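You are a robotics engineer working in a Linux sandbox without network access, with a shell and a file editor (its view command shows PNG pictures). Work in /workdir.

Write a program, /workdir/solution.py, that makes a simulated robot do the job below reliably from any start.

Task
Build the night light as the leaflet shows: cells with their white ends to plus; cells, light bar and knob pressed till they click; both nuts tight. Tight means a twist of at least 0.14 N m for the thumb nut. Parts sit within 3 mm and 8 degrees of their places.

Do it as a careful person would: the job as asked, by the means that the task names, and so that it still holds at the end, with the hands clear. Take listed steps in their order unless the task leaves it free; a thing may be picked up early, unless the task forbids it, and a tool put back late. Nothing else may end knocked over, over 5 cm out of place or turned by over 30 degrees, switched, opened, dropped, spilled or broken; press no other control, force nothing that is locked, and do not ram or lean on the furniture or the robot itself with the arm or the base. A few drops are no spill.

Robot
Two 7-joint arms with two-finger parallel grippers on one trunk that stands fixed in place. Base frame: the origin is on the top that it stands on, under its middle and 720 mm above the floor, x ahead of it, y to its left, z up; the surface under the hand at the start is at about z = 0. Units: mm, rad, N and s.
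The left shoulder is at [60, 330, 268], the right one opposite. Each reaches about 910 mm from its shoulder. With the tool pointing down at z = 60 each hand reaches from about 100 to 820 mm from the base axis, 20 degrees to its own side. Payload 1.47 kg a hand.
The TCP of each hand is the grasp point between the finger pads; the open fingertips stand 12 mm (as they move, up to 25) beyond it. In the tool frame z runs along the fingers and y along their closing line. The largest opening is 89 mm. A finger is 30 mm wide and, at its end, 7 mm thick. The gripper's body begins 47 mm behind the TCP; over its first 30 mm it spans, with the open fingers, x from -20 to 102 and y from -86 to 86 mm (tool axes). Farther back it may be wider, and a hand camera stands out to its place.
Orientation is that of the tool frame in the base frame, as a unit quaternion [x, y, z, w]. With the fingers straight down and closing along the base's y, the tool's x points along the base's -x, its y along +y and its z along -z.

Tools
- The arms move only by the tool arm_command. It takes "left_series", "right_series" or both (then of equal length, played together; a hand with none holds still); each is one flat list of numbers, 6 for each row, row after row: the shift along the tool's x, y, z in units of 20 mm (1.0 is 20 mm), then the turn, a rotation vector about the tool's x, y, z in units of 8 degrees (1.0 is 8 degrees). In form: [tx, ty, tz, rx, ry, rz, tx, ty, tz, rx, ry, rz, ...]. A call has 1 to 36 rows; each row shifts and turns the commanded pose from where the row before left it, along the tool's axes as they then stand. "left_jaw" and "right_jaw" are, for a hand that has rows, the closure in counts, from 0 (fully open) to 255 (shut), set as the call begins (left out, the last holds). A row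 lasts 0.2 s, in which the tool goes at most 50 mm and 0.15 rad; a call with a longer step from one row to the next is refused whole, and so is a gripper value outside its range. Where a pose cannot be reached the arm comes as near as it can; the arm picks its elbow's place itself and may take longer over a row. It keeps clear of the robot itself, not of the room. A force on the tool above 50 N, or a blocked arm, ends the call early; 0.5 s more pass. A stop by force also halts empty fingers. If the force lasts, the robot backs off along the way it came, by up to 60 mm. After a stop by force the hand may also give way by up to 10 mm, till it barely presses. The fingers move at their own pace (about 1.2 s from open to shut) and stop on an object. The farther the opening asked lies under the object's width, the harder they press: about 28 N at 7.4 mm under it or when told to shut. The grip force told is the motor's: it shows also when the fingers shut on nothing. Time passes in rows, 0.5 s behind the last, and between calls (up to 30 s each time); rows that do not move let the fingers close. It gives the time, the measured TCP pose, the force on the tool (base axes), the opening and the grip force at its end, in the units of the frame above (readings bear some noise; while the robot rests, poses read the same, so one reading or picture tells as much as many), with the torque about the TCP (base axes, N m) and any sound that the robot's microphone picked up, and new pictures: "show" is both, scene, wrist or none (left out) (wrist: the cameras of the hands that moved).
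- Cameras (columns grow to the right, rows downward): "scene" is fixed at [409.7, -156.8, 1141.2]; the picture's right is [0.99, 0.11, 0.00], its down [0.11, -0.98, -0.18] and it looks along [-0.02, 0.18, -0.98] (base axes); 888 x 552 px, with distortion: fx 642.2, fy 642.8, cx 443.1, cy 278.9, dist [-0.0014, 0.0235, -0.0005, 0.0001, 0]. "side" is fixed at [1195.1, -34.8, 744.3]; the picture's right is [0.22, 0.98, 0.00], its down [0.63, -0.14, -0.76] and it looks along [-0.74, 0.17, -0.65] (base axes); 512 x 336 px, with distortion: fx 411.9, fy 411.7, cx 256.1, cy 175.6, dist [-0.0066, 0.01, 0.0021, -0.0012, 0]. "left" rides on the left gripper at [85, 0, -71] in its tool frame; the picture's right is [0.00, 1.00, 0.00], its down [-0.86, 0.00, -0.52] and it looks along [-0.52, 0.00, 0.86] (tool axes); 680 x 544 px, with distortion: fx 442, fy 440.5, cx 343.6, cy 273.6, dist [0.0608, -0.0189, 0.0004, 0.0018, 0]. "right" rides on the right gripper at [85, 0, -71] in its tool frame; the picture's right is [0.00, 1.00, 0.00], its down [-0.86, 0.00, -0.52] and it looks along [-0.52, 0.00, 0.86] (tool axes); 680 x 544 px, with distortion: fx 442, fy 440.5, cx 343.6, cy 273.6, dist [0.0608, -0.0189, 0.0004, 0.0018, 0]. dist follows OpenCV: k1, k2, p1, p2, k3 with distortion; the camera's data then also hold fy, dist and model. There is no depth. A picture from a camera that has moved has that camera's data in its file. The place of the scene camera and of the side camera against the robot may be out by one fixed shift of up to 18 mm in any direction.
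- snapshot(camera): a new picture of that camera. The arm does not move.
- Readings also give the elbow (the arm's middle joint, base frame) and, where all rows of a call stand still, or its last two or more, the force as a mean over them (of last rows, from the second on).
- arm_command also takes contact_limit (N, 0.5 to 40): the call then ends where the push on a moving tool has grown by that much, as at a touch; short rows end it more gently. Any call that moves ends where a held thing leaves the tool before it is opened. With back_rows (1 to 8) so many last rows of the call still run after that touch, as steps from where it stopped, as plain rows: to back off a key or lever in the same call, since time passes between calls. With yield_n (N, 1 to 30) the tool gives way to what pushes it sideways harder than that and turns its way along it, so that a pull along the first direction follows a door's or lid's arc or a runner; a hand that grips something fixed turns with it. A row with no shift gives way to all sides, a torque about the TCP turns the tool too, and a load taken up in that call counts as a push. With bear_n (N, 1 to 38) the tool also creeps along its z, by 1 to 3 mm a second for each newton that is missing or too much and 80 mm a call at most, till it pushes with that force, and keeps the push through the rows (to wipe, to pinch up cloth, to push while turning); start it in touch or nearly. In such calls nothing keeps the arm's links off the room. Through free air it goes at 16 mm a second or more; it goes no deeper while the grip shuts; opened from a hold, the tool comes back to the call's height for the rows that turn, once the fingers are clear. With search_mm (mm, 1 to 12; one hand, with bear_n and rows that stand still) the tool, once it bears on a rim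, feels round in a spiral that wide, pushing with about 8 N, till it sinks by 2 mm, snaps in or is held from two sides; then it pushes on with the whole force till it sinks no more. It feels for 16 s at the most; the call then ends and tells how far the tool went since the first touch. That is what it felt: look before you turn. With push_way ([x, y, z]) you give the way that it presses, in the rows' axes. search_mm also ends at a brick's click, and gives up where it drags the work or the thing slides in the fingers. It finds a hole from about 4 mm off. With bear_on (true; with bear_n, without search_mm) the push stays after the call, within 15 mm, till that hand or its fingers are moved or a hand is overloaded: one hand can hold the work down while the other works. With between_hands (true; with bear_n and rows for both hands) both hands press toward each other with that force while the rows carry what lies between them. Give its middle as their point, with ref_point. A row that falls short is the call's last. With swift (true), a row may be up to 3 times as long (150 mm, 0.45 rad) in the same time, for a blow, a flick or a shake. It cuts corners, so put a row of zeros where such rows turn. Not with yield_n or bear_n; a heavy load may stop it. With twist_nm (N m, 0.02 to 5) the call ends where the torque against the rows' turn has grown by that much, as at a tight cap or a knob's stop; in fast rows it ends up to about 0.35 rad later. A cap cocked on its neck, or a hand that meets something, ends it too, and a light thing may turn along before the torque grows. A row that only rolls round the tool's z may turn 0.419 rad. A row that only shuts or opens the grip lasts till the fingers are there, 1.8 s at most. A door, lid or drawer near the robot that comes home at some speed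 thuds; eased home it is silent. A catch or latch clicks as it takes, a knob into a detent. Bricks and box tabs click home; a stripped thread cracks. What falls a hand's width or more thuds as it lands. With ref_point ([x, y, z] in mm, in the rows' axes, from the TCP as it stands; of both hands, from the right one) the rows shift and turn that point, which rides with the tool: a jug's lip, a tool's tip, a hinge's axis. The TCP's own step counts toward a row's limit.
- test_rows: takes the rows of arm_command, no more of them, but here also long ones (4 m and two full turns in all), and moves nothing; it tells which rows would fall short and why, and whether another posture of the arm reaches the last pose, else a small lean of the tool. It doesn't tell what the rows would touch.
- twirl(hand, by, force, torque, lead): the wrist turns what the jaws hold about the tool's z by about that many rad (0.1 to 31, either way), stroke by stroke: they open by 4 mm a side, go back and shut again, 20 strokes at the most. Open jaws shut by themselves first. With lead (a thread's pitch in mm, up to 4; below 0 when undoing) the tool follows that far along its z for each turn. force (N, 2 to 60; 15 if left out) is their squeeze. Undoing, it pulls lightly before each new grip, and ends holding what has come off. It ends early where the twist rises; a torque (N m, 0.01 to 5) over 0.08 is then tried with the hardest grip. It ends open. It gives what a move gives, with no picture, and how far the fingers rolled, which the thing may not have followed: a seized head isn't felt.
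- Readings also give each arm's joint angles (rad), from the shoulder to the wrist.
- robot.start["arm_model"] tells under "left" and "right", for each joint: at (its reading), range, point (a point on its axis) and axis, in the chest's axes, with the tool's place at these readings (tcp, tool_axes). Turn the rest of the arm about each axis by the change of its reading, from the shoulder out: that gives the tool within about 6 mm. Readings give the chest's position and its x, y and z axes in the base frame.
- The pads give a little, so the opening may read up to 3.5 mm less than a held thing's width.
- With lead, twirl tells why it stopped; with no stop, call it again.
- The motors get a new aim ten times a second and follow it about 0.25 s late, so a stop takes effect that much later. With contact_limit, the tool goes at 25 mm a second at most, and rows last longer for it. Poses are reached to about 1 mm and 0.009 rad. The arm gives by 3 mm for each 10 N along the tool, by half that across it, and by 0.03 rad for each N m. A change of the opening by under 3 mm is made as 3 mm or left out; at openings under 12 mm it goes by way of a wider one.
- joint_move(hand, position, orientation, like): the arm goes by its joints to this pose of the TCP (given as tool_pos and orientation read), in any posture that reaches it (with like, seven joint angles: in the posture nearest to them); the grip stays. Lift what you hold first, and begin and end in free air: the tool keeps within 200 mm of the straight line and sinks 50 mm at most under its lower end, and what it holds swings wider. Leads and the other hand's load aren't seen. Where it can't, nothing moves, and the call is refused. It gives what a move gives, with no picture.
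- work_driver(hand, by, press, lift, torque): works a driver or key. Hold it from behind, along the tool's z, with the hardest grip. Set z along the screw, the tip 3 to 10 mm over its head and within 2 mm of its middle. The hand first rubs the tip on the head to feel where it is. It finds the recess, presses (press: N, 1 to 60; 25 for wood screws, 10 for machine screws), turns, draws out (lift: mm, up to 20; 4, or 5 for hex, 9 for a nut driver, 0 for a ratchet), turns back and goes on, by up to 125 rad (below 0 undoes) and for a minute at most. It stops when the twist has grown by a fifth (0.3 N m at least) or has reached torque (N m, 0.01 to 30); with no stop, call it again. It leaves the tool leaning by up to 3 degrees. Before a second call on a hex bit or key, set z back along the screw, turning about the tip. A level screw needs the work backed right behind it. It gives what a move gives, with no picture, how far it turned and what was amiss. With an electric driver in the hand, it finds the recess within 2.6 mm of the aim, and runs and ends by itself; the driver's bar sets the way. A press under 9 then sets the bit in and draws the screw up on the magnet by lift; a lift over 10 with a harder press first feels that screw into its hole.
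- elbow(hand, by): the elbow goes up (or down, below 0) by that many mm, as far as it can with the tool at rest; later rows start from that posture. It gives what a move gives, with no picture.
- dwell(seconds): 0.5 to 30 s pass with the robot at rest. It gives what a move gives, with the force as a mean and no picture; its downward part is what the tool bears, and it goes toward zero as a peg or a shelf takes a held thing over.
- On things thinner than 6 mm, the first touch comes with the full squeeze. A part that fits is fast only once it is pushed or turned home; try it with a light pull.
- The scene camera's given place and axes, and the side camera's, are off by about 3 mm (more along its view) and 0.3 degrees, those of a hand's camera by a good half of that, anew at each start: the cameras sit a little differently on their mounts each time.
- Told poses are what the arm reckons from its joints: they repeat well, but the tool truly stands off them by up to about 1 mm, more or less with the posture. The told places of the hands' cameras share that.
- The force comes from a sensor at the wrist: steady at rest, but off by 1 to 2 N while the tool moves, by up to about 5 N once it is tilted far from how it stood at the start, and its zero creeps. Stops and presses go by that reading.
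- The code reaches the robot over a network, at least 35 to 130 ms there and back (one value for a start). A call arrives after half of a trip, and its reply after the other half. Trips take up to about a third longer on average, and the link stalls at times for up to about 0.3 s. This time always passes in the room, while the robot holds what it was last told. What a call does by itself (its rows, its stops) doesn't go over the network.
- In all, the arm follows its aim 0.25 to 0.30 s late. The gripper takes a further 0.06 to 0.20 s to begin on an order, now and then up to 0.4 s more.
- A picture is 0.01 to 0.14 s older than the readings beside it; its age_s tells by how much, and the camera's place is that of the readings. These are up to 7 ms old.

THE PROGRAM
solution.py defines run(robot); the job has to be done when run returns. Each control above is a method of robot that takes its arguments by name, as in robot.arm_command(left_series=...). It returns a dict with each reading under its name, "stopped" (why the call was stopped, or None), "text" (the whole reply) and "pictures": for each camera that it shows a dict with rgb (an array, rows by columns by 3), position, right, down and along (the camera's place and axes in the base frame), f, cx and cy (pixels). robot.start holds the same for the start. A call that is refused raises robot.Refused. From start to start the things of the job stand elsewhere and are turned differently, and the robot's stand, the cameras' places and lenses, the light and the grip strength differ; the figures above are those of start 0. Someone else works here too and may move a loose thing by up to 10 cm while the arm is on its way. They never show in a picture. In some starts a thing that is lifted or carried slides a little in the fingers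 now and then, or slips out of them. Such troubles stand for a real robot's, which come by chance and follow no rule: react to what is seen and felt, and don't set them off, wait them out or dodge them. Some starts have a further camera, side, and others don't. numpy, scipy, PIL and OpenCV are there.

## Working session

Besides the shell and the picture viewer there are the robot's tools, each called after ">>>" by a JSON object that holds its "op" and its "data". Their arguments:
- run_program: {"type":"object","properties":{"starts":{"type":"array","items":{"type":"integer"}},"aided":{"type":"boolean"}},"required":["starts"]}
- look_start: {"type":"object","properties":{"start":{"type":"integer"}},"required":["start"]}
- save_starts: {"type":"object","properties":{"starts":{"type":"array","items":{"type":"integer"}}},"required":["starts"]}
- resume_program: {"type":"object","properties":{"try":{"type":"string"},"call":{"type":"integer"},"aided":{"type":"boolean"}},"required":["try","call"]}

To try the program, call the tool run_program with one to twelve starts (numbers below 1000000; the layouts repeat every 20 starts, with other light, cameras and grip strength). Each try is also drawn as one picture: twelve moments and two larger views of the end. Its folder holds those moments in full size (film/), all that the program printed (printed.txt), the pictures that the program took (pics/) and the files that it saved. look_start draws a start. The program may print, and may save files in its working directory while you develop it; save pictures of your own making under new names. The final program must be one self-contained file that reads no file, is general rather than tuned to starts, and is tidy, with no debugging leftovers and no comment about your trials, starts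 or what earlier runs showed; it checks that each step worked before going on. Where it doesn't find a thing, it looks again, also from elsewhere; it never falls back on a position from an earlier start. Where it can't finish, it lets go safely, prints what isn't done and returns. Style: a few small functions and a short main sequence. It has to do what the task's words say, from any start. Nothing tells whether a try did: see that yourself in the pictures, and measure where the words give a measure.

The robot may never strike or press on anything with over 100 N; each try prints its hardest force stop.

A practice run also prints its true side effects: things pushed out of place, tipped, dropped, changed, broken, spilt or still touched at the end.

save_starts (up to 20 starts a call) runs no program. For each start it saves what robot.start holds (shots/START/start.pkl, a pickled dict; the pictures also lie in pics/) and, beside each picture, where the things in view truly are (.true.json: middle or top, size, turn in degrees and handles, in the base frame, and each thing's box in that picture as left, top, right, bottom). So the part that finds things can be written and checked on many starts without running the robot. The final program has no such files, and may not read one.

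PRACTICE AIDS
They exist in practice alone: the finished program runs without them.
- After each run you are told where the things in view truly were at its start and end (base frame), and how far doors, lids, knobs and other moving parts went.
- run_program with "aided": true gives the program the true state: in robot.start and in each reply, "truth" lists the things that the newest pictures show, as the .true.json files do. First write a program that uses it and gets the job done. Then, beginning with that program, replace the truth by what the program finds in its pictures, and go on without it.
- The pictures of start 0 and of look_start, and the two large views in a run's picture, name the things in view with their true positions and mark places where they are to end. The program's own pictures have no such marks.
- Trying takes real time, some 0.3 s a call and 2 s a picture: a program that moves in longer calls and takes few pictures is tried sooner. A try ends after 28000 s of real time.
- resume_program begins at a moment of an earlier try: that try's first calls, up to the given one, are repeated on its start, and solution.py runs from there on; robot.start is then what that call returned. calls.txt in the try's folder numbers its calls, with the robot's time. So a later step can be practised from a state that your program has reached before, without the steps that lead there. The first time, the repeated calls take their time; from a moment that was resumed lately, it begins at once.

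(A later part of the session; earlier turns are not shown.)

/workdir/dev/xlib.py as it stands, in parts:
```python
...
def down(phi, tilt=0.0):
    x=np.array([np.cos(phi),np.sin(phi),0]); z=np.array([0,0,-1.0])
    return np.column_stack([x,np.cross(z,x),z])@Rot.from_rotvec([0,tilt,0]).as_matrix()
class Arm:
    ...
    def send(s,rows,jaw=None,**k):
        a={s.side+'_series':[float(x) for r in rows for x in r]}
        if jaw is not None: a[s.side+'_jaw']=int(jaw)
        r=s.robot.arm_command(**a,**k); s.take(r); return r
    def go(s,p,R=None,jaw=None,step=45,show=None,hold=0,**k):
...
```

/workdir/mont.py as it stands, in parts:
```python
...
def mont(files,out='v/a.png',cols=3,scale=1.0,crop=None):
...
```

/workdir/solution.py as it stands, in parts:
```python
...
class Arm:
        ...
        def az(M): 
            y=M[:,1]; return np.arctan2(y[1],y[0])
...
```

View /workdir/v/a.png

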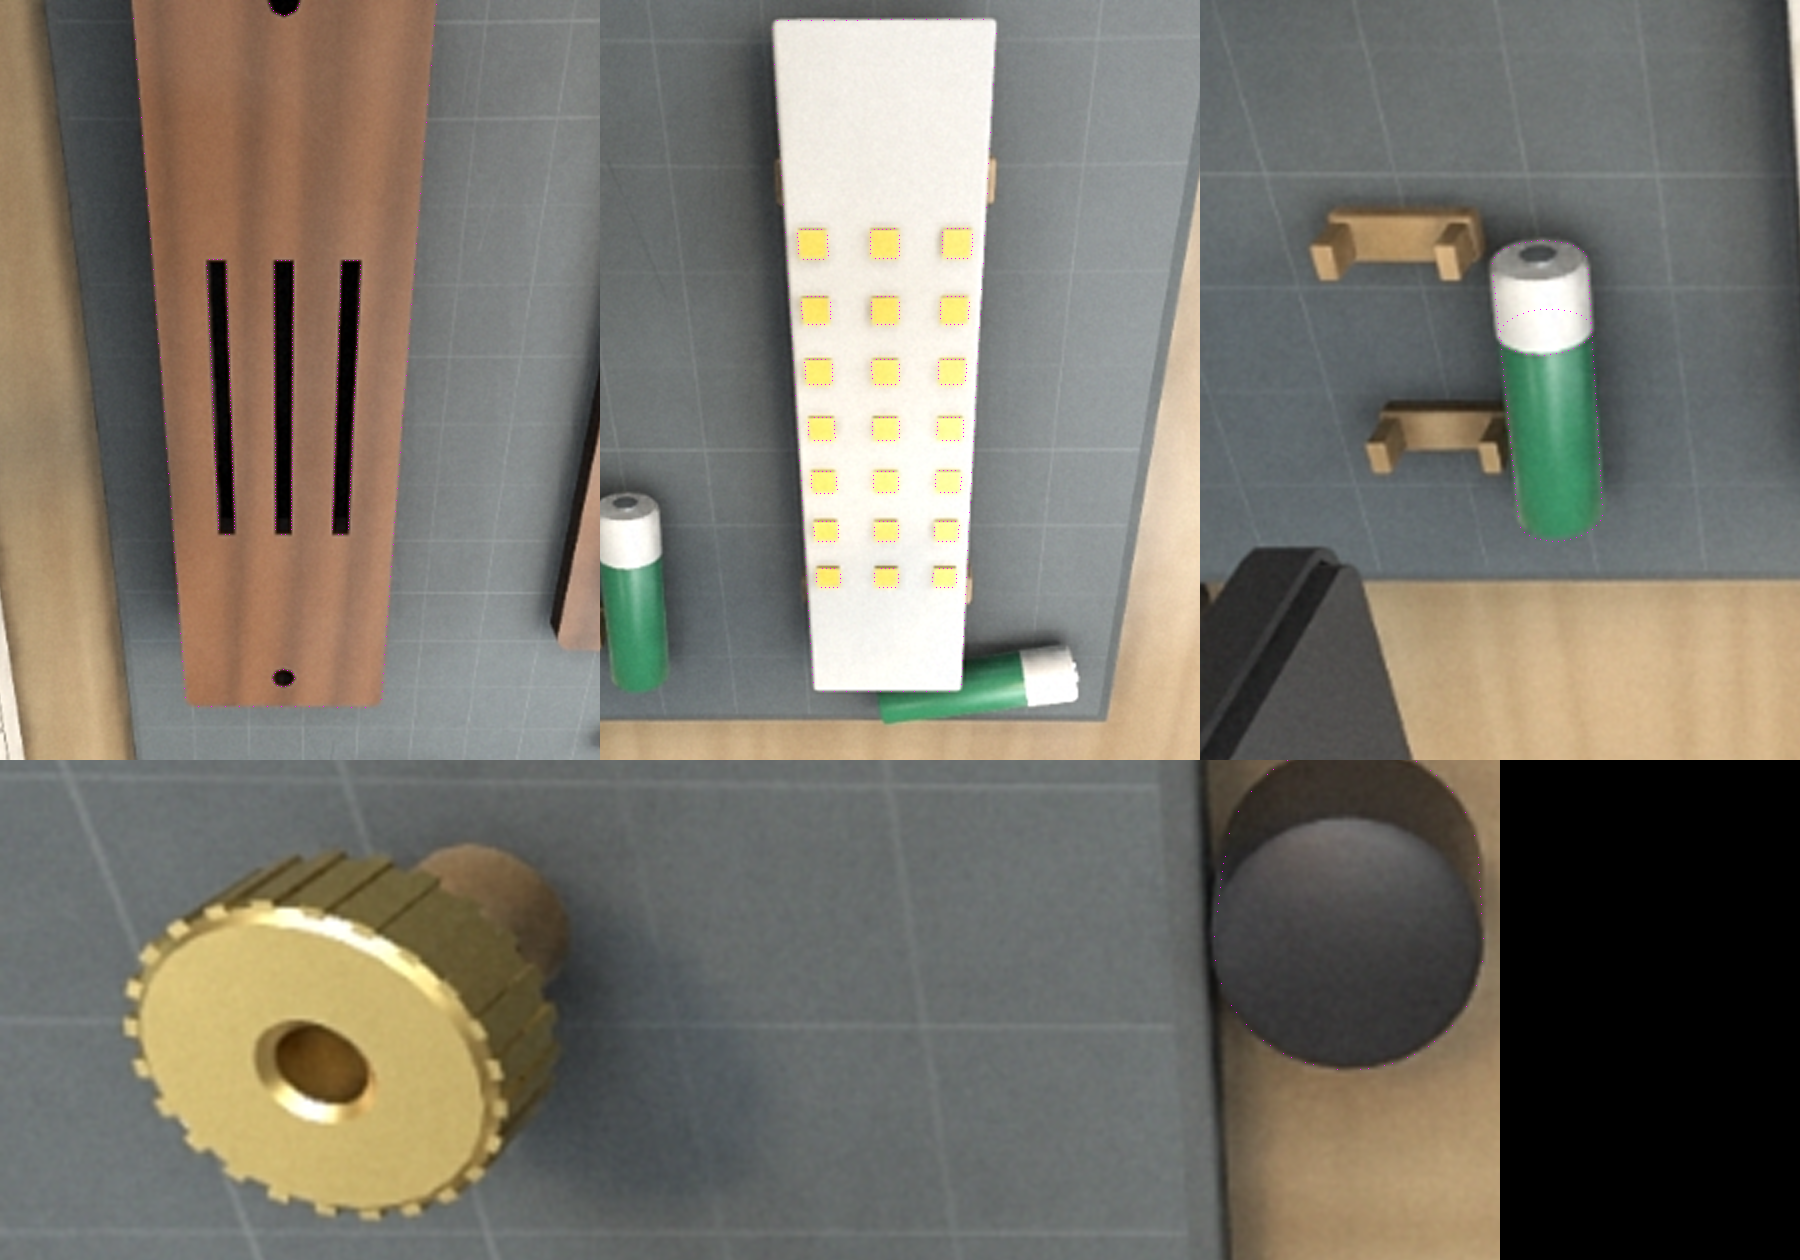

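```bash
cd /workdir
cat > dev/x2.py <<'E'
def run(robot):
    R=Arm(robot,'right'); L=Arm(robot,'left')
    L.go([450,450,340])
    R.go([600,0,300],down(np.pi/2)); R.go([620,-10,90])
    # small moves
    for d in [(0,0,0),(0,0,0),(.3,0,0),(.3,0,0),(.3,0,0),(.3,0,0),(-.3,0,0),(-.3,0,0),(-.3,0,0),(0,.3,0),(0,.3,0),(0,.3,0),(0,-.3,0),(0,-.3,0),(0,0,.3),(0,0,.3),(0,0,-.3),(0,0,-.3),(1,0,0),(-1,0,0),(0,1,0),(0,-1,0),(5,0,0),(-5,0,0),(0,5,0),(0,-5,0),(0,0,5),(0,0,-5),(0,0,0)]:
        p=R.mp.copy(); r=R.send([list(R.mR.T@np.array(d)/20)+[0,0,0]]); print(d,(R.mp-p).round(2),R.mp,r['right_orientation'],r['clock'])
    R.p=R.mp.copy()
    for jaw in (0,60,100,140,170,190,210,225,240,255):
        R.go([620,-10,90],down(np.pi/2))
        r=R.go([620,-10,45],jaw=jaw,hold=5)
        r=R.go([620,-10,10],step=2,contact_limit=3); print('jaw',jaw,r['right_finger_gap'],r['right_grasp_force'],R.mp,R.F)
    print(r['text'])
    R.go([620,-10,200])
    R.go([600,-250,200],down(np.pi/2))
    for jaw in (0,60,100,140,170,190,210,225,240,255):
        r=R.go([600,-250,60],jaw=jaw,hold=5,show='wrist'); print('jaw',jaw,r['right_finger_gap'])
    R.go([560,-80,330],down(np.pi),jaw=0)
    L.go([540,330,340],down(np.pi/2))
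    L.go([540,230,400],down(np.pi/2,-0.9),show='wrist')
    for jaw in (140,210): R.go(R.p,jaw=jaw,hold=5); robot.snapshot(camera='left')
    R.go([560,-80,330],down(np.pi/2),jaw=0,hold=5); robot.snapshot(camera='left')
    for jaw in (140,210): R.go(R.p,jaw=jaw,hold=5); r=robot.snapshot(camera='left')
    print(list(r))
E
cat dev/xlib.py dev/x2.py > solution.py; python3 -c "
import sys; sys.path.insert(0,'dev')
from xlib import *
print(down(np.pi/2,-0.9), down(np.pi/2,0.9))"
```

```text
[[ 3.80626329e-17  1.00000000e+00 -4.79649396e-17]
 [ 6.21609968e-01 -6.12323400e-17 -7.83326910e-01]
 [-7.83326910e-01  0.00000000e+00 -6.21609968e-01]] [[ 3.80626329e-17  1.00000000e+00  4.79649396e-17]
 [ 6.21609968e-01 -6.12323400e-17  7.83326910e-01]
 [ 7.83326910e-01  0.00000000e+00 -6.21609968e-01]]
```

```bash
cd /workdir; sed -i 's/560,-80,330/520,20,290/g; s/540,330,340/520,330,340/; s/540,230,400/520,230,400/' dev/x2.py; cat dev/xlib.py dev/x2.py > solution.py
```

```text
(no output)
```

>>> {"op": "run_program", "data": {"starts": [6]}}

```text
start 6: the program ran to its end; ended at 143 s after 88 calls; force stops 0; side effects: none; picture: runs/004_start6/film.png
truly, at the start (base frame, mm): slotted cover middle [385.0, 100.0, 29.0], turned 90.0 degrees; forest panel middle [580.0, 305.0, 38.0], turned 90.0 degrees; mountain panel middle [495.0, 305.0, 52.0], turned 90.0 degrees; sun panel middle [408.0, 305.0, 68.0], turned 90.0 degrees; battery cell middle [529.0, -153.0, 17.0], turned 86.0 degrees; battery cell middle [612.0, -181.0, 17.0], turned 10.0 degrees; light bar middle [590.0, -105.0, 20.0], turned 90.0 degrees; thumb nut middle [440.0, -145.0, 29.0], turned 90.0 degrees; thumb nut middle [440.0, -80.0, 29.0], turned 90.0 degrees; dimmer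 knob middle [440.0, -211.0, 8.0], turned -132.0 degrees; night light leaflet middle [196.0, 67.0, 133.0], turned 88.0 degrees; night light base middle [520.0, 100.0, 39.0], turned 90.0 degrees; night light kit board middle [490.0, 100.0, 14.0], turned 90.0 degrees
truly, at the end (base frame, mm): slotted cover middle [385.0, 100.0, 29.0], turned 90.0 degrees; forest panel middle [580.0, 305.0, 38.0], turned 90.0 degrees; mountain panel middle [495.0, 305.0, 52.0], turned 90.0 degrees; sun panel middle [408.0, 305.0, 68.0], turned 90.0 degrees; battery cell middle [529.0, -153.0, 17.0], turned 86.0 degrees; battery cell middle [612.0, -181.0, 17.0], turned 10.0 degrees; light bar middle [590.0, -105.0, 20.0], turned 90.0 degrees; thumb nut middle [440.0, -145.0, 29.0], turned 90.0 degrees; thumb nut middle [440.0, -80.0, 29.0], turned 90.0 degrees; dimmer knob middle [440.0, -211.0, 8.0], turned -132.0 degrees; night light base middle [520.0, 100.0, 39.0], turned 90.0 degrees; night light kit board middle [490.0, 100.0, 14.0], turned 90.0 degrees; night light leaflet middle [196.0, 67.0, 133.0], turned 88.0 degrees
60] err [ 0.7  0.4 -0.4] [0. 0. 0.] q [ 0.335  0.483 -0.201  1.918  0.133  0.754 -1.515] gap 53.9 F [ 0.3 -0.3  0. ] t 105.4 
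jaw 100 53.9
right go [ 600 -250   60] err [-0.1 -0.2  0.6] [0. 0. 0.] q [ 0.335  0.48  -0.202  1.922  0.131  0.754 -1.515] gap 39.9 F [ 0.3 -0.2  0. ] t 107.6 
jaw 140 39.9
right go [ 600 -250   60] err [-0.4 -0.2 -0.5] [0. 0. 0.] q [ 0.368  0.485 -0.239  1.922  0.157  0.754 -1.534] gap 30.1 F [0.6 0.1 0.2] t 109.8 
jaw 170 30.1
right go [ 600 -250   60] err [-0.4 -0.2 -0.5] [0. 0. 0.] q [ 0.368  0.485 -0.239  1.922  0.157  0.754 -1.534] gap 22.8 F [0.6 0.1 0.1] t 111.8 
jaw 190 22.8
right go [ 600 -250   60] err [0.4 0.5 0.6] [0. 0. 0.] q [ 0.368  0.485 -0.239  1.916  0.157  0.757 -1.532] gap 16.1 F [0.5 0.1 0.2] t 113.8 
jaw 210 16.1
right go [ 600 -250   60] err [0.4 0.5 0.5] [0. 0. 0.] q [ 0.368  0.485 -0.239  1.916  0.157  0.757 -1.532] gap 10.8 F [0.4 0.  0.1] t 115.9 
jaw 225 10.8
right go [ 600 -250   60] err [-0.4 -0.2 -0.4] [0. 0. 0.] q [ 0.368  0.485 -0.239  1.922  0.157  0.754 -1.534] gap 5.9 F [ 0.7 -0.2  0.1] t 117.9 
jaw 240 5.9
right go [ 600 -250   60] err [-0.4 -0.3 -0.4] [0. 0. 0.] q [ 0.368  0.485 -0.239  1.922  0.157  0.754 -1.534] gap 0.0 F [ 0.8 -0.1  0.2] t 119.9 
jaw 255 0.0
right go [520  20 290] err [ 0.4  0.8 -0.6] [-0.46  0.11 -0.11] q [ 0.546  0.368  0.138  1.388 -0.056  1.396 -2.454] gap 88.9 F [ 0.5 -0.6 -0.6] t 122.9 
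left go [520 330 340] err [ 0.4 -0.6 -0.7] [0.16 0.16 0.  ] q [ 0.133 -0.061 -0.126  1.787 -0.009  1.417  1.578] gap 88.9 F [-0.2  0.1 -0.1] t 125.9 
left go [520 230 400] err [-0.6  1.   0.5] [-0.01 -0.32 -0.11] q [ 0.052 -0.033 -0.253  1.803  0.869  1.597  1.285] gap 88.9 F [ 0.2 -0.2 -0.6] t 127.9 
right go [520.4  20.8 289.4] err [ 0.1 -0.1 -0.1] [0.   0.   0.23] q [ 0.545  0.368  0.14   1.389 -0.056  1.395 -2.457] gap 39.9 F [ 0.5 -0.1 -0.2] t 130.6 
right go [520.5  20.7 289.3] err [ 0.   0.  -0.1] [0. 0. 0.] q [ 0.545  0.368  0.14   1.389 -0.056  1.395 -2.457] gap 15.0 F [ 0.4 -0.1 -0.3] t 133.1 
right go [520  20 290] err [-0.2  0.2  0.8] [ 0.32 -0.    0.08] q [ 0.712  0.353 -0.08   1.407  0.033  1.381 -0.942] gap 88.9 F [ 0.4 -0.3 -0.2] t 137.2 
right go [519.8  20.2 290.8] err [ 0.1 -0.1 -0.1] [0. 0. 0.] q [ 0.712  0.353 -0.08   1.407  0.033  1.381 -0.942] gap 39.9 F [ 0.4 -0.3 -0.4] t 140.0 
right go [519.9  20.1 290.7] err [0. 0. 0.] [0. 0. 0.] q [ 0.712  0.353 -0.08   1.407  0.033  1.381 -0.942] gap 16.1 F [ 0.2 -0.3 -0.3] t 142.5 
['stopped', 'text', 'taken', 'pictures']
```

```bash
cd /workdir; sed -n 4,32p runs/004_start6/printed.txt; grep -A0 '^jaw' runs/004_start6/printed.txt | head -24; grep 'go \[620 -10  10\]' runs/004_start6/printed.txt | head -2; ls runs/004_start6/pics | grep png | tr '\n' ' '
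```

```text
(0, 0, 0) [-1.3 -0.6 -1.7] [620.1  -9.7  90.6] [0.707, 0.707, -0.001, -0.002] 18.0
(0, 0, 0) [0.2 0.  0.3] [620.3  -9.7  90.9] [0.707, 0.707, 0.0, -0.001] 18.8
(0.3, 0, 0) [ 0.   0.  -0.1] [620.3  -9.7  90.8] [0.707, 0.707, 0.0, -0.001] 19.6
(0.3, 0, 0) [1.  0.4 0.1] [621.3  -9.3  90.9] [0.707, 0.707, 0.0, -0.001] 20.4
(0.3, 0, 0) [ 0.5 -1.1 -0.3] [621.8 -10.4  90.6] [0.707, 0.707, 0.0, -0.001] 21.2
(0.3, 0, 0) [-0.1  0.1  0. ] [621.7 -10.3  90.6] [0.707, 0.707, 0.0, -0.001] 22.0
(-0.3, 0, 0) [0. 0. 0.] [621.7 -10.3  90.6] [0.707, 0.707, 0.0, -0.001] 22.8
(-0.3, 0, 0) [0. 0. 0.] [621.7 -10.3  90.6] [0.707, 0.707, 0.0, -0.001] 23.6
(-0.3, 0, 0) [0. 0. 0.] [621.7 -10.3  90.6] [0.707, 0.707, 0.0, -0.001] 24.4
(0, 0.3, 0) [-0.5  1.2  0. ] [621.2  -9.1  90.6] [0.707, 0.707, 0.0, -0.001] 25.2
(0, 0.3, 0) [ 0.1 -0.2  0.1] [621.3  -9.3  90.7] [0.707, 0.707, 0.0, -0.001] 26.0
(0, 0.3, 0) [0.  0.1 0. ] [621.3  -9.2  90.7] [0.707, 0.707, 0.0, -0.001] 26.8
(0, -0.3, 0) [0. 0. 0.] [621.3  -9.2  90.7] [0.707, 0.707, 0.0, -0.001] 27.6
(0, -0.3, 0) [ 0.  -0.1  0. ] [621.3  -9.3  90.7] [0.707, 0.707, 0.0, -0.001] 28.4
(0, 0, 0.3) [0.  0.1 0. ] [621.3  -9.2  90.7] [0.707, 0.707, 0.0, -0.001] 29.2
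(0, 0, 0.3) [ 0.  -0.1  0. ] [621.3  -9.3  90.7] [0.707, 0.707, 0.0, -0.001] 30.0
(0, 0, -0.3) [0.  0.1 0. ] [621.3  -9.2  90.7] [0.707, 0.707, 0.0, -0.001] 30.8
(0, 0, -0.3) [0. 0. 0.] [621.3  -9.2  90.7] [0.707, 0.707, 0.0, -0.001] 31.6
(1, 0, 0) [ 1.2 -0.5 -0.1] [622.5  -9.7  90.6] [0.707, 0.707, -0.001, -0.002] 32.4
(-1, 0, 0) [-1.4  0.7 -0.3] [621.1  -9.   90.3] [0.707, 0.707, 0.0, -0.001] 33.2
(0, 1, 0) [-0.7  0.8  0.1] [620.4  -8.2  90.4] [0.707, 0.707, 0.0, -0.001] 34.0
(0, -1, 0) [ 0.8 -1.   0. ] [621.2  -9.2  90.4] [0.707, 0.707, 0.0, -0.001] 34.8
(5, 0, 0) [ 4.3 -0.5 -0.2] [625.5  -9.7  90.2] [0.707, 0.707, -0.001, -0.002] 35.6
(-5, 0, 0) [-4.5  0.8  0.6] [621.   -8.9  90.8] [0.707, 0.707, 0.0, -0.001] 36.5
(0, 5, 0) [-0.4  4.8 -0.6] [620.6  -4.1  90.2] [0.707, 0.707, -0.001, -0.002] 37.3
(0, -5, 0) [ 0.6 -5.3 -0.3] [621.2  -9.4  89.9] [0.707, 0.707, 0.0, -0.001] 38.3
(0, 0, 5) [0.2 0.1 5.7] [621.4  -9.3  95.6] [0.707, 0.707, 0.0, -0.001] 39.1
(0, 0, -5) [-0.2  0.1 -4.9] [621.2  -9.2  90.7] [0.707, 0.707, -0.001, -0.002] 39.9
(0, 0, 0) [-0.3 -0.2 -0.3] [620.9  -9.4  90.4] [0.707, 0.707, 0.0, -0.001] 40.7
jaw 0 88.9 0.1 [620.5 -10.5  22.1] [ 0.4 -0.3  0.7]
--
jaw 60 67.9 0.1 [620.7  -9.3  29.4] [ 0.4 -0.1  0.9]
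--
jaw 100 53.9 0.4 [620.7 -10.2  32.3] [ 0.2 -0.3  0.8]
--
jaw 140 39.9 0.0 [620.3 -10.3  34.4] [-0.2 -0.1  0.8]
--
jaw 170 30.1 0.3 [620.6  -9.9  35. ] [ 0.2 -0.1  0.6]
--
jaw 190 22.8 0.0 [620.3 -10.5  35.5] [ 0.2 -0.1  0.8]
--
jaw 210 16.1 0.2 [620.1 -10.   35.4] [0.  0.3 0.7]
--
jaw 225 10.1 0.1 [620.1 -10.1  35.2] [0.4 0.3 0.4]
--
jaw 240 5.6 0.0 [620.6 -10.   35.2] [-0.2 -0.2  0.4]
--
jaw 255 0.0 22.3 [619.6  -9.5  34.3] [-0.1 -0.2  0.4]
--
jaw 0 88.9
--
jaw 60 67.9
--
right go [620 -10  10] err [ 0.5 -0.5 12.1] [-0.    0.16  0.  ] q [ 0.742  0.874 -0.312  1.393  0.304  0.923 -1.22 ] gap 88.9 F [ 0.4 -0.3  0.7] t 46.8 stopped in row 13 (right hand): the force on the tool changed by as much as was asked; the commanded pose now lies on the row's line, as far along as the tool got
right go [620 -10  10] err [ 0.7  0.7 19.4] [-0.    0.16 -0.  ] q [ 0.733  0.855 -0.293  1.4    0.271  0.922 -1.197] gap 67.9 F [ 0.4 -0.1  0.9] t 52.4 stopped in row 10 (right hand): the force on the tool changed by as much as was asked; the commanded pose now lies on the row's line, as far along as the tool got
000_left.png 000_right.png 000_scene.png 000_side.png 082_right.png 084_right.png 085_right.png 086_right.png 088_right.png 089_right.png 090_right.png 092_right.png 093_right.png 094_right.png 098_left.png 101_left.png 103_left.png 106_left.png 108_left.png 110_left.png 
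```

```bash
cd /workdir; python3 mont.py 4 98,106,110 3 1; cp v/a.png v/b.png; python3 mont.py 4 82,86,89,90,92,94 3 1 0,240,680,544
```

```text
(no output)
```

View /workdir/v/b.png

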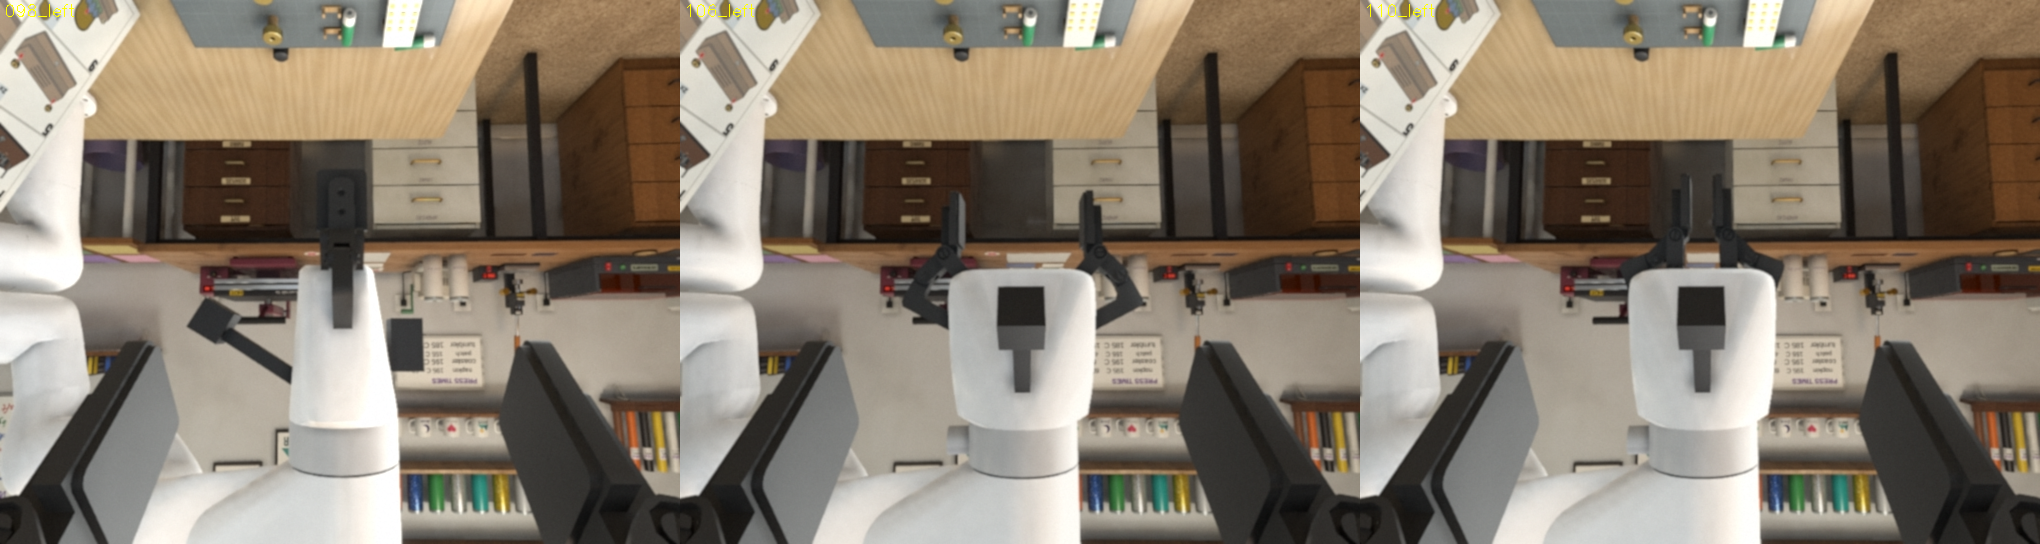

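View /workdir/v/a.png

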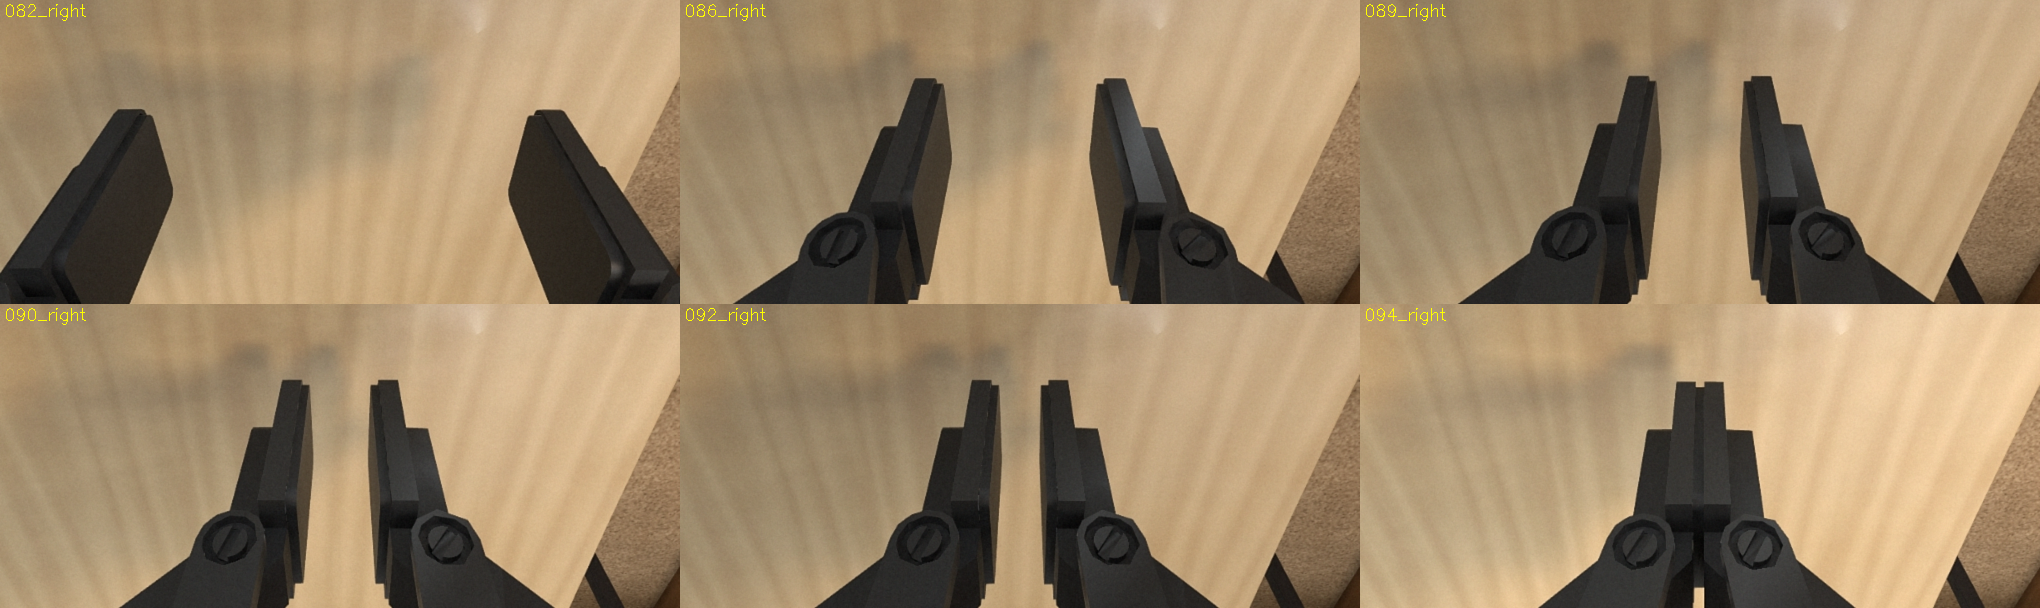

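```bash
cd /workdir
cat > dev/xlib2.py <<'E'
import numpy as np, cv2, pickle, time
from scipy.spatial.transform import Rotation as Rot
inv=np.linalg.inv
def pose(p=(0,0,0), r=(0,0,0)):
    T=np.eye(4); T[:3,:3]=Rot.from_rotvec(np.array(r,float)).as_matrix(); T[:3,3]=p; return T
def down(p,phi,tilt=0.0): return pose(p,[0,0,phi])@pose(r=[np.pi,0,0])@pose(r=[0,tilt,0])
def up(T,h): return pose([0,0,h])@T
def tip(gap): return -29.7+np.sqrt(55**2-((gap-17.5)/2)**2)
def extra(r):
    return ' | '.join(l for l in r['text'].split('\n') if not l.startswith(('left_','right_','chest','clock','left joints','right joints')))[:600]
class Arm:
    def __init__(s,robot,side):
        s.robot=robot; s.side=side; s.take(robot.start); s.aim=s.T.copy()
        s.sh=np.array([60,330 if side=='left' else -330,268.])
    def take(s,r):
        s.r=r; s.T=pose(r[s.side+'_tool_pos'],Rot.from_quat(r[s.side+'_orientation']).as_rotvec())
        s.q=np.array(r[s.side+'_joint angles']); s.gap=r[s.side+'_finger_gap']; s.F=np.array(r[s.side+'_ft_force'])
    def log(s,tag):
        r=s.r; print(f"{r['clock']:6.1f}",s.side[0],tag,s.T[:3,3].round(1),'gap',s.gap,'gf',r[s.side+'_grasp_force'],'F',s.F,'M',r[s.side+'_moment'],extra(r))
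    def rows(s,G,step=45,ang=0.14):
        A=s.aim; az=lambda M:np.arctan2(M[1,1],M[0,1]); bear=lambda M:np.arctan2(*(M[:3,3]-s.sh)[1::-1])
        d=(az(G)-az(A)+np.pi)%(2*np.pi)-np.pi; sg=1 if s.side=='left' else -1
        q7=s.q[6]+sg*(d-bear(G)+bear(A))
        if abs(q7)>3.2: d-=sg*np.sign(q7)*2*np.pi
        rest=Rot.from_matrix((pose(r=[0,0,d])@A)[:3,:3].T@G[:3,:3]).as_rotvec()
        n=int(max(1,np.ceil(np.linalg.norm(G[:3,3]-A[:3,3])/step),np.ceil(np.hypot(d,np.linalg.norm(rest))/ang)))
        out=[]; P=A
        for i in range(1,n+1):
            t=i/n; N=pose(r=[0,0,d*t])@A@pose(r=rest*t); N[:3,3]=A[:3,3]+(G-A)[:3,3]*t; D=inv(P)@N; P=N
            out.append(list(D[:3,3]/20)+list(Rot.from_matrix(D[:3,:3]).as_rotvec()/np.radians(8)))
        return out
    def send(s,rows,gap=None,**k):
        a={s.side+'_series':[float(x) for r in rows for x in r]}
        if gap is not None: a[s.side+'_jaw']=int(np.clip(round(255*(1-gap/88.9)),0,255))
        r=s.robot.arm_command(**a,**k); s.take(r); return r
    def go(s,G,gap=None,step=45,show=None,hold=1,**k):
        rows=s.rows(G,step)+[[0]*6]*hold
        while rows:
            kk=dict(k)
            if show and len(rows)<=36: kk['show']=show
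            r=s.send(rows[:36],gap,**kk); rows=rows[36:]
            if r['stopped']: break
        s.aim=s.T.copy() if r['stopped'] else G.copy()
        s.log(f'go err {(s.T-G)[:3,3].round(1)}')
        return r
    def exact(s,G,show=None):
        for i in range(4):
            s.go(G)
            if np.linalg.norm((s.T-G)[:2,3])<0.4: break
            s.aim[:3,3]+=0.7*(s.T-s.aim)[:3,3]
        if show: s.robot.snapshot(camera=s.side)
    def grip(s,gap,**k):
        r=s.send([[0]*6],gap,**k); s.log('grip'); return r
    def bear(s,n,rows=5,**k):
        r=s.send([[0]*6]*rows,bear_n=n,**k); s.aim=s.T.copy(); s.log(f'bear {n}'); return r
    def pick(s,G,opening,H=110):
        s.go(up(s.aim,max(0,H+G[2,3]-s.aim[2,3]))); s.go(up(G,H),opening); s.exact(up(G,25),show=True); s.go(G,step=8); s.grip(0); s.go(up(G,30),step=8); s.go(up(G,H),show='wrist')
E
cat > dev/x3.py <<'E'
def run(robot):
    R=Arm(robot,'right'); L=Arm(robot,'left'); pi=np.pi
    L.go(down([400,520,340],pi))
    for (x,y,yaw),u in (((691,-139,-91),29.5),((472.5,-215,-174),-29.5)):
        R.pick(down([x,y,4+25.3],np.radians(yaw)),15 if y<-200 else 26) if y>-200 else R.pick(down([x,y-.5,4+25.3],np.radians(yaw)),19)
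        G=down([502,100+u,30-3+25.3],pi/2)
        R.go(up(G,85)); R.exact(up(G,20),show=True); R.go(G,step=2,contact_limit=4,show='wrist')
        R.grip(22,show='wrist'); R.go(up(G,35),show='wrist'); R.grip(0)
        R.go(up(G,0),step=2,contact_limit=3)
        for n in (8,16,26,36): 
            r=R.bear(n,3)
        R.go(up(G,70),show='wrist'); print([t for t in R.r['truth'] if 'cell' in t['name']])
    print(r['text'])
E
cat dev/xlib2.py dev/x3.py > solution.py
```

```text
(no output)
```

>>> {"op": "run_program", "data": {"starts": [12], "aided": true}}

```text
start 12: the program ran to its end; ended at 98 s after 50 calls; force stops 0; side effects: none; picture: runs/005_start12/film.png
truly, at the start (base frame, mm): slotted cover middle [385.0, 100.0, 29.0], turned 90.0 degrees; forest panel middle [580.0, 305.0, 38.0], turned 90.0 degrees; mountain panel middle [495.0, 305.0, 52.0], turned 90.0 degrees; sun panel middle [408.0, 305.0, 68.0], turned 90.0 degrees; battery cell middle [473.0, -215.0, 7.0], turned -174.0 degrees; battery cell middle [691.0, -139.0, 7.0], turned -91.0 degrees; light bar middle [653.0, 120.0, 12.0], turned 54.0 degrees; thumb nut middle [440.0, -145.0, 29.0], turned 90.0 degrees; thumb nut middle [440.0, -80.0, 29.0], turned 90.0 degrees; dimmer knob middle [349.0, -108.0, 18.0], turned 125.0 degrees; night light base middle [520.0, 100.0, 39.0], turned 90.0 degrees; night light kit board middle [490.0, 100.0, 14.0], turned 90.0 degrees; night light leaflet middle [204.0, 47.0, 133.0], turned 89.0 degrees
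truly, at the end (base frame, mm): slotted cover middle [385.0, 100.0, 29.0], turned 90.0 degrees; forest panel middle [580.0, 305.0, 38.0], turned 90.0 degrees; mountain panel middle [495.0, 305.0, 52.0], turned 90.0 degrees; sun panel middle [408.0, 305.0, 68.0], turned 90.0 degrees; battery cell middle [472.0, -214.0, 7.0], turned -174.0 degrees; battery cell middle [501.0, 132.0, 31.0], turned 87.0 degrees; light bar middle [653.0, 120.0, 12.0], turned 54.0 degrees; thumb nut middle [440.0, -145.0, 29.0], turned 90.0 degrees; thumb nut middle [440.0, -80.0, 29.0], turned 90.0 degrees; dimmer knob middle [349.0, -108.0, 18.0], turned 125.0 degrees; night light base middle [518.0, 102.0, 39.0], turned 87.0 degrees; night light kit board middle [490.0, 100.0, 14.0], turned 90.0 degrees; night light leaflet middle [204.0, 47.0, 133.0], turned 89.0 degrees; mold kit board middle [422.0, -140.0, -200.0], turned 90.0 degrees
] M [-0.03, 0.03, 0.01] 
  83.1 r go err [ 0.4 -0.4  1.5] [502.4  70.1  53.8] gap 0.0 gf 21.8 F [ 0.2  0.  -0.1] M [-0.01, 0.02, 0.01] stopped in row 11 (right hand): the force on the tool changed by as much as was asked; the commanded pose now lies on the row's line, as far along as the tool got
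  84.4 r grip [503.4  70.   56.3] gap 22.1 gf 0.0 F [ 0.7 -0.5  3.3] M [-0.03, 0.02, 0.0] 
  85.5 r go err [-0.2 -0.3  0.6] [501.8  70.2  87.9] gap 22.1 gf 0.1 F [ 0.2 -0.3  0.1] M [0.04, 0.04, 0.0] 
  87.0 r grip [501.8  70.1  87.8] gap 0.0 gf 22.7 F [ 0.4 -0.2 -0.3] M [0.03, 0.06, 0.0] 
  91.5 r go err [ 0.3 -0.2  3.7] [502.3  70.3  56. ] gap 0.0 gf 22.5 F [0.4 0.1 0.8] M [-0.02, 0.04, 0.0] stopped in row 19 (right hand): the force on the tool changed by as much as was asked; the commanded pose now lies on the row's line, as far along as the tool got
  92.8 r bear 8 [502.7  70.6  55.5] gap 0.0 gf 22.0 F [-2.7 -2.   8.6] M [-0.19, 0.09, -0.03] 
  94.0 r bear 16 [502.8  70.7  55.4] gap 0.0 gf 22.3 F [-4.8 -3.4 15.2] M [-0.35, 0.16, -0.07] 
  95.3 r bear 26 [504.5  71.8  55.1] gap 0.0 gf 22.3 F [-7.2 -5.1 25.5] M [-0.49, 0.14, -0.09] 
  96.6 r bear 36 [505.   72.2  54.8] gap 0.0 gf 22.4 F [-12.1  -8.7  35.6] M [-0.7, 0.24, -0.16] 
  97.9 r go err [ -2.   -2.7 -21.6] [500.   67.8 100.7] gap 0.0 gf 22.3 F [ 0.5  0.  -0.1] M [0.0, 0.06, 0.0] 
[{'name': 'battery cell', 'centre': [472.0, -214.0, 7.0], 'size': [49.0, 14.0, 14.0], 'yaw': -174.0, 'tilt': 9, 'foot_top_z': [-1.0, 15.0]}, {'name': 'battery cell', 'centre': [501.0, 132.0, 31.0], 'size': [49.0, 14.0, 14.0], 'yaw': 87.0, 'tilt': 108, 'foot_top_z': [22.0, 40.0]}]
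clock: 96.6
left_tool_pos: [399.4, 519.5, 340.6]
left_orientation: [0.002, 1.0, 0.0, 0.003]
left_ft_force: [0.0, 0.0, 0.1]
left_mean force: [-0.06, 0.11, 0.1]
left_moment: [-0.01, -0.01, 0.0]
left_finger_gap: 88.8
left_grasp_force: 0.1
left_joint angles: [-0.175, -0.321, -0.281, 2.03, -0.086, 1.417, 2.709]
left_elbow: [14.0, 336.9, 561.8]
right_tool_pos: [505.0, 72.2, 54.8]
right_orientation: [0.711, 0.703, 0.0, 0.006]
right_ft_force: [-12.1, -8.7, 35.6]
right_mean force: [-11.61, -8.16, 33.7]
right_moment: [-0.7, 0.24, -0.16]
right_finger_gap: 0.0
right_grasp_force: 22.4
right_joint angles: [1.203, 0.731, -0.572, 1.642, 0.461, 0.908, -1.101]
right_elbow: [169.1, -127.1, 457.0]
right joints allow a turn about the tool's z of: [4.538, -2.793]
chest position: [-0.0, -0.1, 268.0]
chest axes: [[1.0, 0.0, 0.0006], [0.0, 1.0, 0.0001], [-0.0006, -0.0001, 1.0]]
```

```bash
cd /workdir; head -42 runs/005_start12/printed.txt | cut -c1-220 | sed 's/; the commanded pose now.*//'; ls runs/005_start12/pics | grep png | tr '\n' ' '
```

```text
  10.6 l go err [-0.4 -0.5  0.3] [399.6 519.5 340.3] gap 88.8 gf 0.1 F [-0.2  0.4  0.2] M [-0.06, -0.03, 0.0] 
  11.6 r go err [0. 0. 0.] [ 433.4 -163.1  277.7] gap 88.8 gf 0.0 F [ 0.2  0.  -0.1] M [0.01, 0.03, 0.0] 
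  19.3 r go err [-0.5 -0.3 -1.6] [ 690.5 -139.3  137.7] gap 26.0 gf 0.1 F [0.1 0.1 0.1] M [-0.02, 0.02, 0.0] 
  20.6 r go err [-0.3 -0.6 -1.4] [ 690.7 -139.6   52.9] gap 26.0 gf 0.0 F [0.  0.3 0. ] M [-0.06, 0.0, 0.01] 
  21.7 r go err [0.2 0.  0.1] [ 691.2 -139.    54.4] gap 26.0 gf 0.2 F [0.  0.  0.2] M [0.0, -0.01, 0.01] 
  23.5 r go err [ 0.   0.  -0.2] [ 691.  -139.    29.1] gap 26.0 gf 0.1 F [0.2 0.3 0.2] M [-0.05, 0.02, 0.01] 
  24.8 r grip [ 691.  -139.    29.2] gap 14.0 gf 27.9 F [0.  0.2 0.3] M [-0.04, 0.01, 0.01] 
  26.4 r go err [0.5 0.2 0.1] [ 691.5 -138.8   59.4] gap 14.0 gf 28.3 F [-0.1  0.1 -0.4] M [-0.01, -0.02, 0.0] 
  27.7 r go err [0.4 0.4 0.7] [ 691.4 -138.6  140. ] gap 14.0 gf 28.0 F [ 0.2  0.1 -0.3] M [-0.02, 0.02, 0.01] 
  33.2 r go err [-0.1  0.  -0.3] [501.9 129.5 137. ] gap 14.0 gf 28.2 F [0.2 0.4 0.1] M [-0.06, 0.02, 0.0] 
  34.5 r go err [-0.1  0.  -0.7] [501.9 129.5  71.6] gap 14.0 gf 28.1 F [-0.2  0.3 -0.7] M [-0.04, -0.03, 0.0] 
  37.1 r go err [0.8 0.1 6.4] [502.8 129.6  58.7] gap 14.0 gf 28.0 F [ 0.2 -0.1  0.5] M [-0.02, 0.01, 0.01] stopped in row 9 (right hand): the force on the tool changed by as much as was asked
  38.4 r grip [502.8 129.6  58.6] gap 21.6 gf 0.1 F [0.  0.3 0.2] M [-0.05, -0.01, 0.0] 
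  39.6 r go err [-0.7 -0.5 -0.1] [501.3 129.   87.2] gap 21.6 gf 0.0 F [-0.1  0.2  0.1] M [-0.04, -0.01, 0.0] 
  40.9 r grip [501.2 129.   86.9] gap 0.0 gf 23.0 F [0.  0.1 0.1] M [-0.01, 0.0, 0.0] 
  44.1 r go err [-0.6 -0.1 15.4] [501.4 129.4  67.7] gap 0.0 gf 22.4 F [ 0.  -0.1  0.6] M [-0.02, 0.01, 0.01] stopped in row 13 (right hand): the force on the tool changed by as much as was asked
  45.4 r bear 8 [503.  129.6  66.2] gap 0.0 gf 22.0 F [ 0.2 -0.4  6.6] M [-0.05, -0.01, 0.02] 
  46.6 r bear 16 [503.3 129.7  62.1] gap 0.0 gf 21.5 F [-1.2 -1.8 11.2] M [-0.18, 0.03, 0.01] heard: snap
  47.9 r bear 26 [504.  130.1  61.9] gap 0.0 gf 22.6 F [-7.6 -7.4 25.6] M [-0.37, 0.23, 0.01] 
  49.2 r bear 36 [505.1 130.6  61.5] gap 0.0 gf 23.1 F [-9.3 -9.3 34.6] M [-0.43, 0.33, 0.04] 
  50.4 r go err [ -3.2  -1.7 -23.4] [498.8 127.8  98.9] gap 0.0 gf 22.8 F [0.3 0.2 0.2] M [-0.03, 0.04, 0.0] 
[{'name': 'battery cell', 'centre': [473.0, -215.0, 7.0], 'size': [49.0, 14.0, 14.0], 'yaw': -174.0, 'tilt': 0, 'foot_top_z': [0.0, 14.0]}, {'name': 'battery cell', 'centre': [503.0, 132.0, 31.0], 'size': [49.0, 14.0, 14
  51.5 r go err [ -2.9  -0.9 -23.2] [499.1 128.6 116.1] gap 0.0 gf 22.8 F [0.1 0.2 0. ] M [-0.03, 0.01, 0.0] 
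  59.0 r go err [ -4.5  -0.9 -22.5] [ 468.  -216.4  116.8] gap 18.8 gf 0.2 F [-0.1  0.1 -0.1] M [-0.01, -0.01, 0.01] 
  60.2 r go err [ -4.9  -1.4 -19. ] [ 467.6 -216.9   35.3] gap 19.3 gf 0.9 F [-2.5  1.3  9.1] M [0.12, -0.02, 0.03] 
  61.3 r go err [-2.4 -0.3 -9.3] [ 470.1 -215.8   45. ] gap 18.8 gf 0.1 F [ 0.3  0.4 -0.3] M [-0.06, 0.04, 0.0] 
  62.4 r go err [ 0.1 -0.2 -2.7] [ 472.6 -215.7   51.6] gap 18.8 gf 0.0 F [0.2 0.1 0.1] M [-0.02, 0.03, 0.01] 
  64.2 r go err [-0.2  1.9  5.4] [ 472.3 -213.6   34.7] gap 19.9 gf 2.4 F [-10.6   3.4  21.6] M [0.32, 0.05, 0.13] 
  65.5 r grip [ 473.8 -213.3   35.1] gap 9.5 gf 27.9 F [-5.   4.4 19.4] M [0.15, 0.13, 0.02] 
  66.8 r go err [ 0.   0.1 -4.1] [ 472.5 -215.4   55.2] gap 0.0 gf 21.3 F [ 0.   0.1 -0.2] M [-0.02, 0.0, 0.0] stopped in row 4 (right hand): the held thing left the tool; the commanded pose is now the measured one
  68.1 r go err [ 0.1 -0.5 -0.3] [ 472.6 -216.   139. ] gap 0.0 gf 21.8 F [ 0.1 -0.1 -0.1] M [0.02, 0.01, 0.0] 
  75.6 r go err [ 1.3  0.2 -2. ] [503.3  70.7 135.3] gap 0.0 gf 21.4 F [ 0.4  0.1 -0.2] M [-0.02, 0.06, 0.0] 
  76.8 r go err [ 0.8 -0.2 -2.4] [502.8  70.3  69.9] gap 0.0 gf 21.4 F [ 0.3  0.  -0.1] M [0.0, 0.04, 0.0] 
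  77.9 r go err [ 0.2  0.7 -0.1] [502.2  71.2  72.2] gap 0.0 gf 21.8 F [0.4 0.3 0. ] M [-0.05, 0.06, 0.01] 
  79.0 r go err [ 0.  -0.7 -0.3] [502.   69.8  72. ] gap 0.0 gf 21.9 F [0.1 0.1 0. ] M [-0.02, 0.02, 0.01] 
  80.0 r go err [ 0.1  0.8 -0.3] [502.1  71.3  72. ] gap 0.0 gf 21.6 F [ 0.2  0.2 -0.1] M [-0.03, 0.03, 0.01] 
  83.1 r go err [ 0.4 -0.4  1.5] [502.4  70.1  53.8] gap 0.0 gf 21.8 F [ 0.2  0.  -0.1] M [-0.01, 0.02, 0.01] stopped in row 11 (right hand): the force on the tool changed by as much as was asked
  84.4 r grip [503.4  70.   56.3] gap 22.1 gf 0.0 F [ 0.7 -0.5  3.3] M [-0.03, 0.02, 0.0] 
  85.5 r go err [-0.2 -0.3  0.6] [501.8  70.2  87.9] gap 22.1 gf 0.1 F [ 0.2 -0.3  0.1] M [0.04, 0.04, 0.0] 
  87.0 r grip [501.8  70.1  87.8] gap 0.0 gf 22.7 F [ 0.4 -0.2 -0.3] M [0.03, 0.06, 0.0] 
  91.5 r go err [ 0.3 -0.2  3.7] [502.3  70.3  56. ] gap 0.0 gf 22.5 F [0.4 0.1 0.8] M [-0.02, 0.04, 0.0] stopped in row 19 (right hand): the force on the tool changed by as much as was asked
  92.8 r bear 8 [502.7  70.6  55.5] gap 0.0 gf 22.0 F [-2.7 -2.   8.6] M [-0.19, 0.09, -0.03] 
000_left.png 000_right.png 000_scene.png 000_side.png 009_right.png 014_right.png 018_right.png 019_right.png 020_right.png 022_right.png 031_right.png 038_right.png 043_right.png 050_right.png 051_right.png 053_right.png 054_right.png 063_right.png 
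```

```bash
cd /workdir; python3 mont.py 5 14,18,19,20,22,31 3 1.5 120,120,560,480
```

```text
(no output)
```

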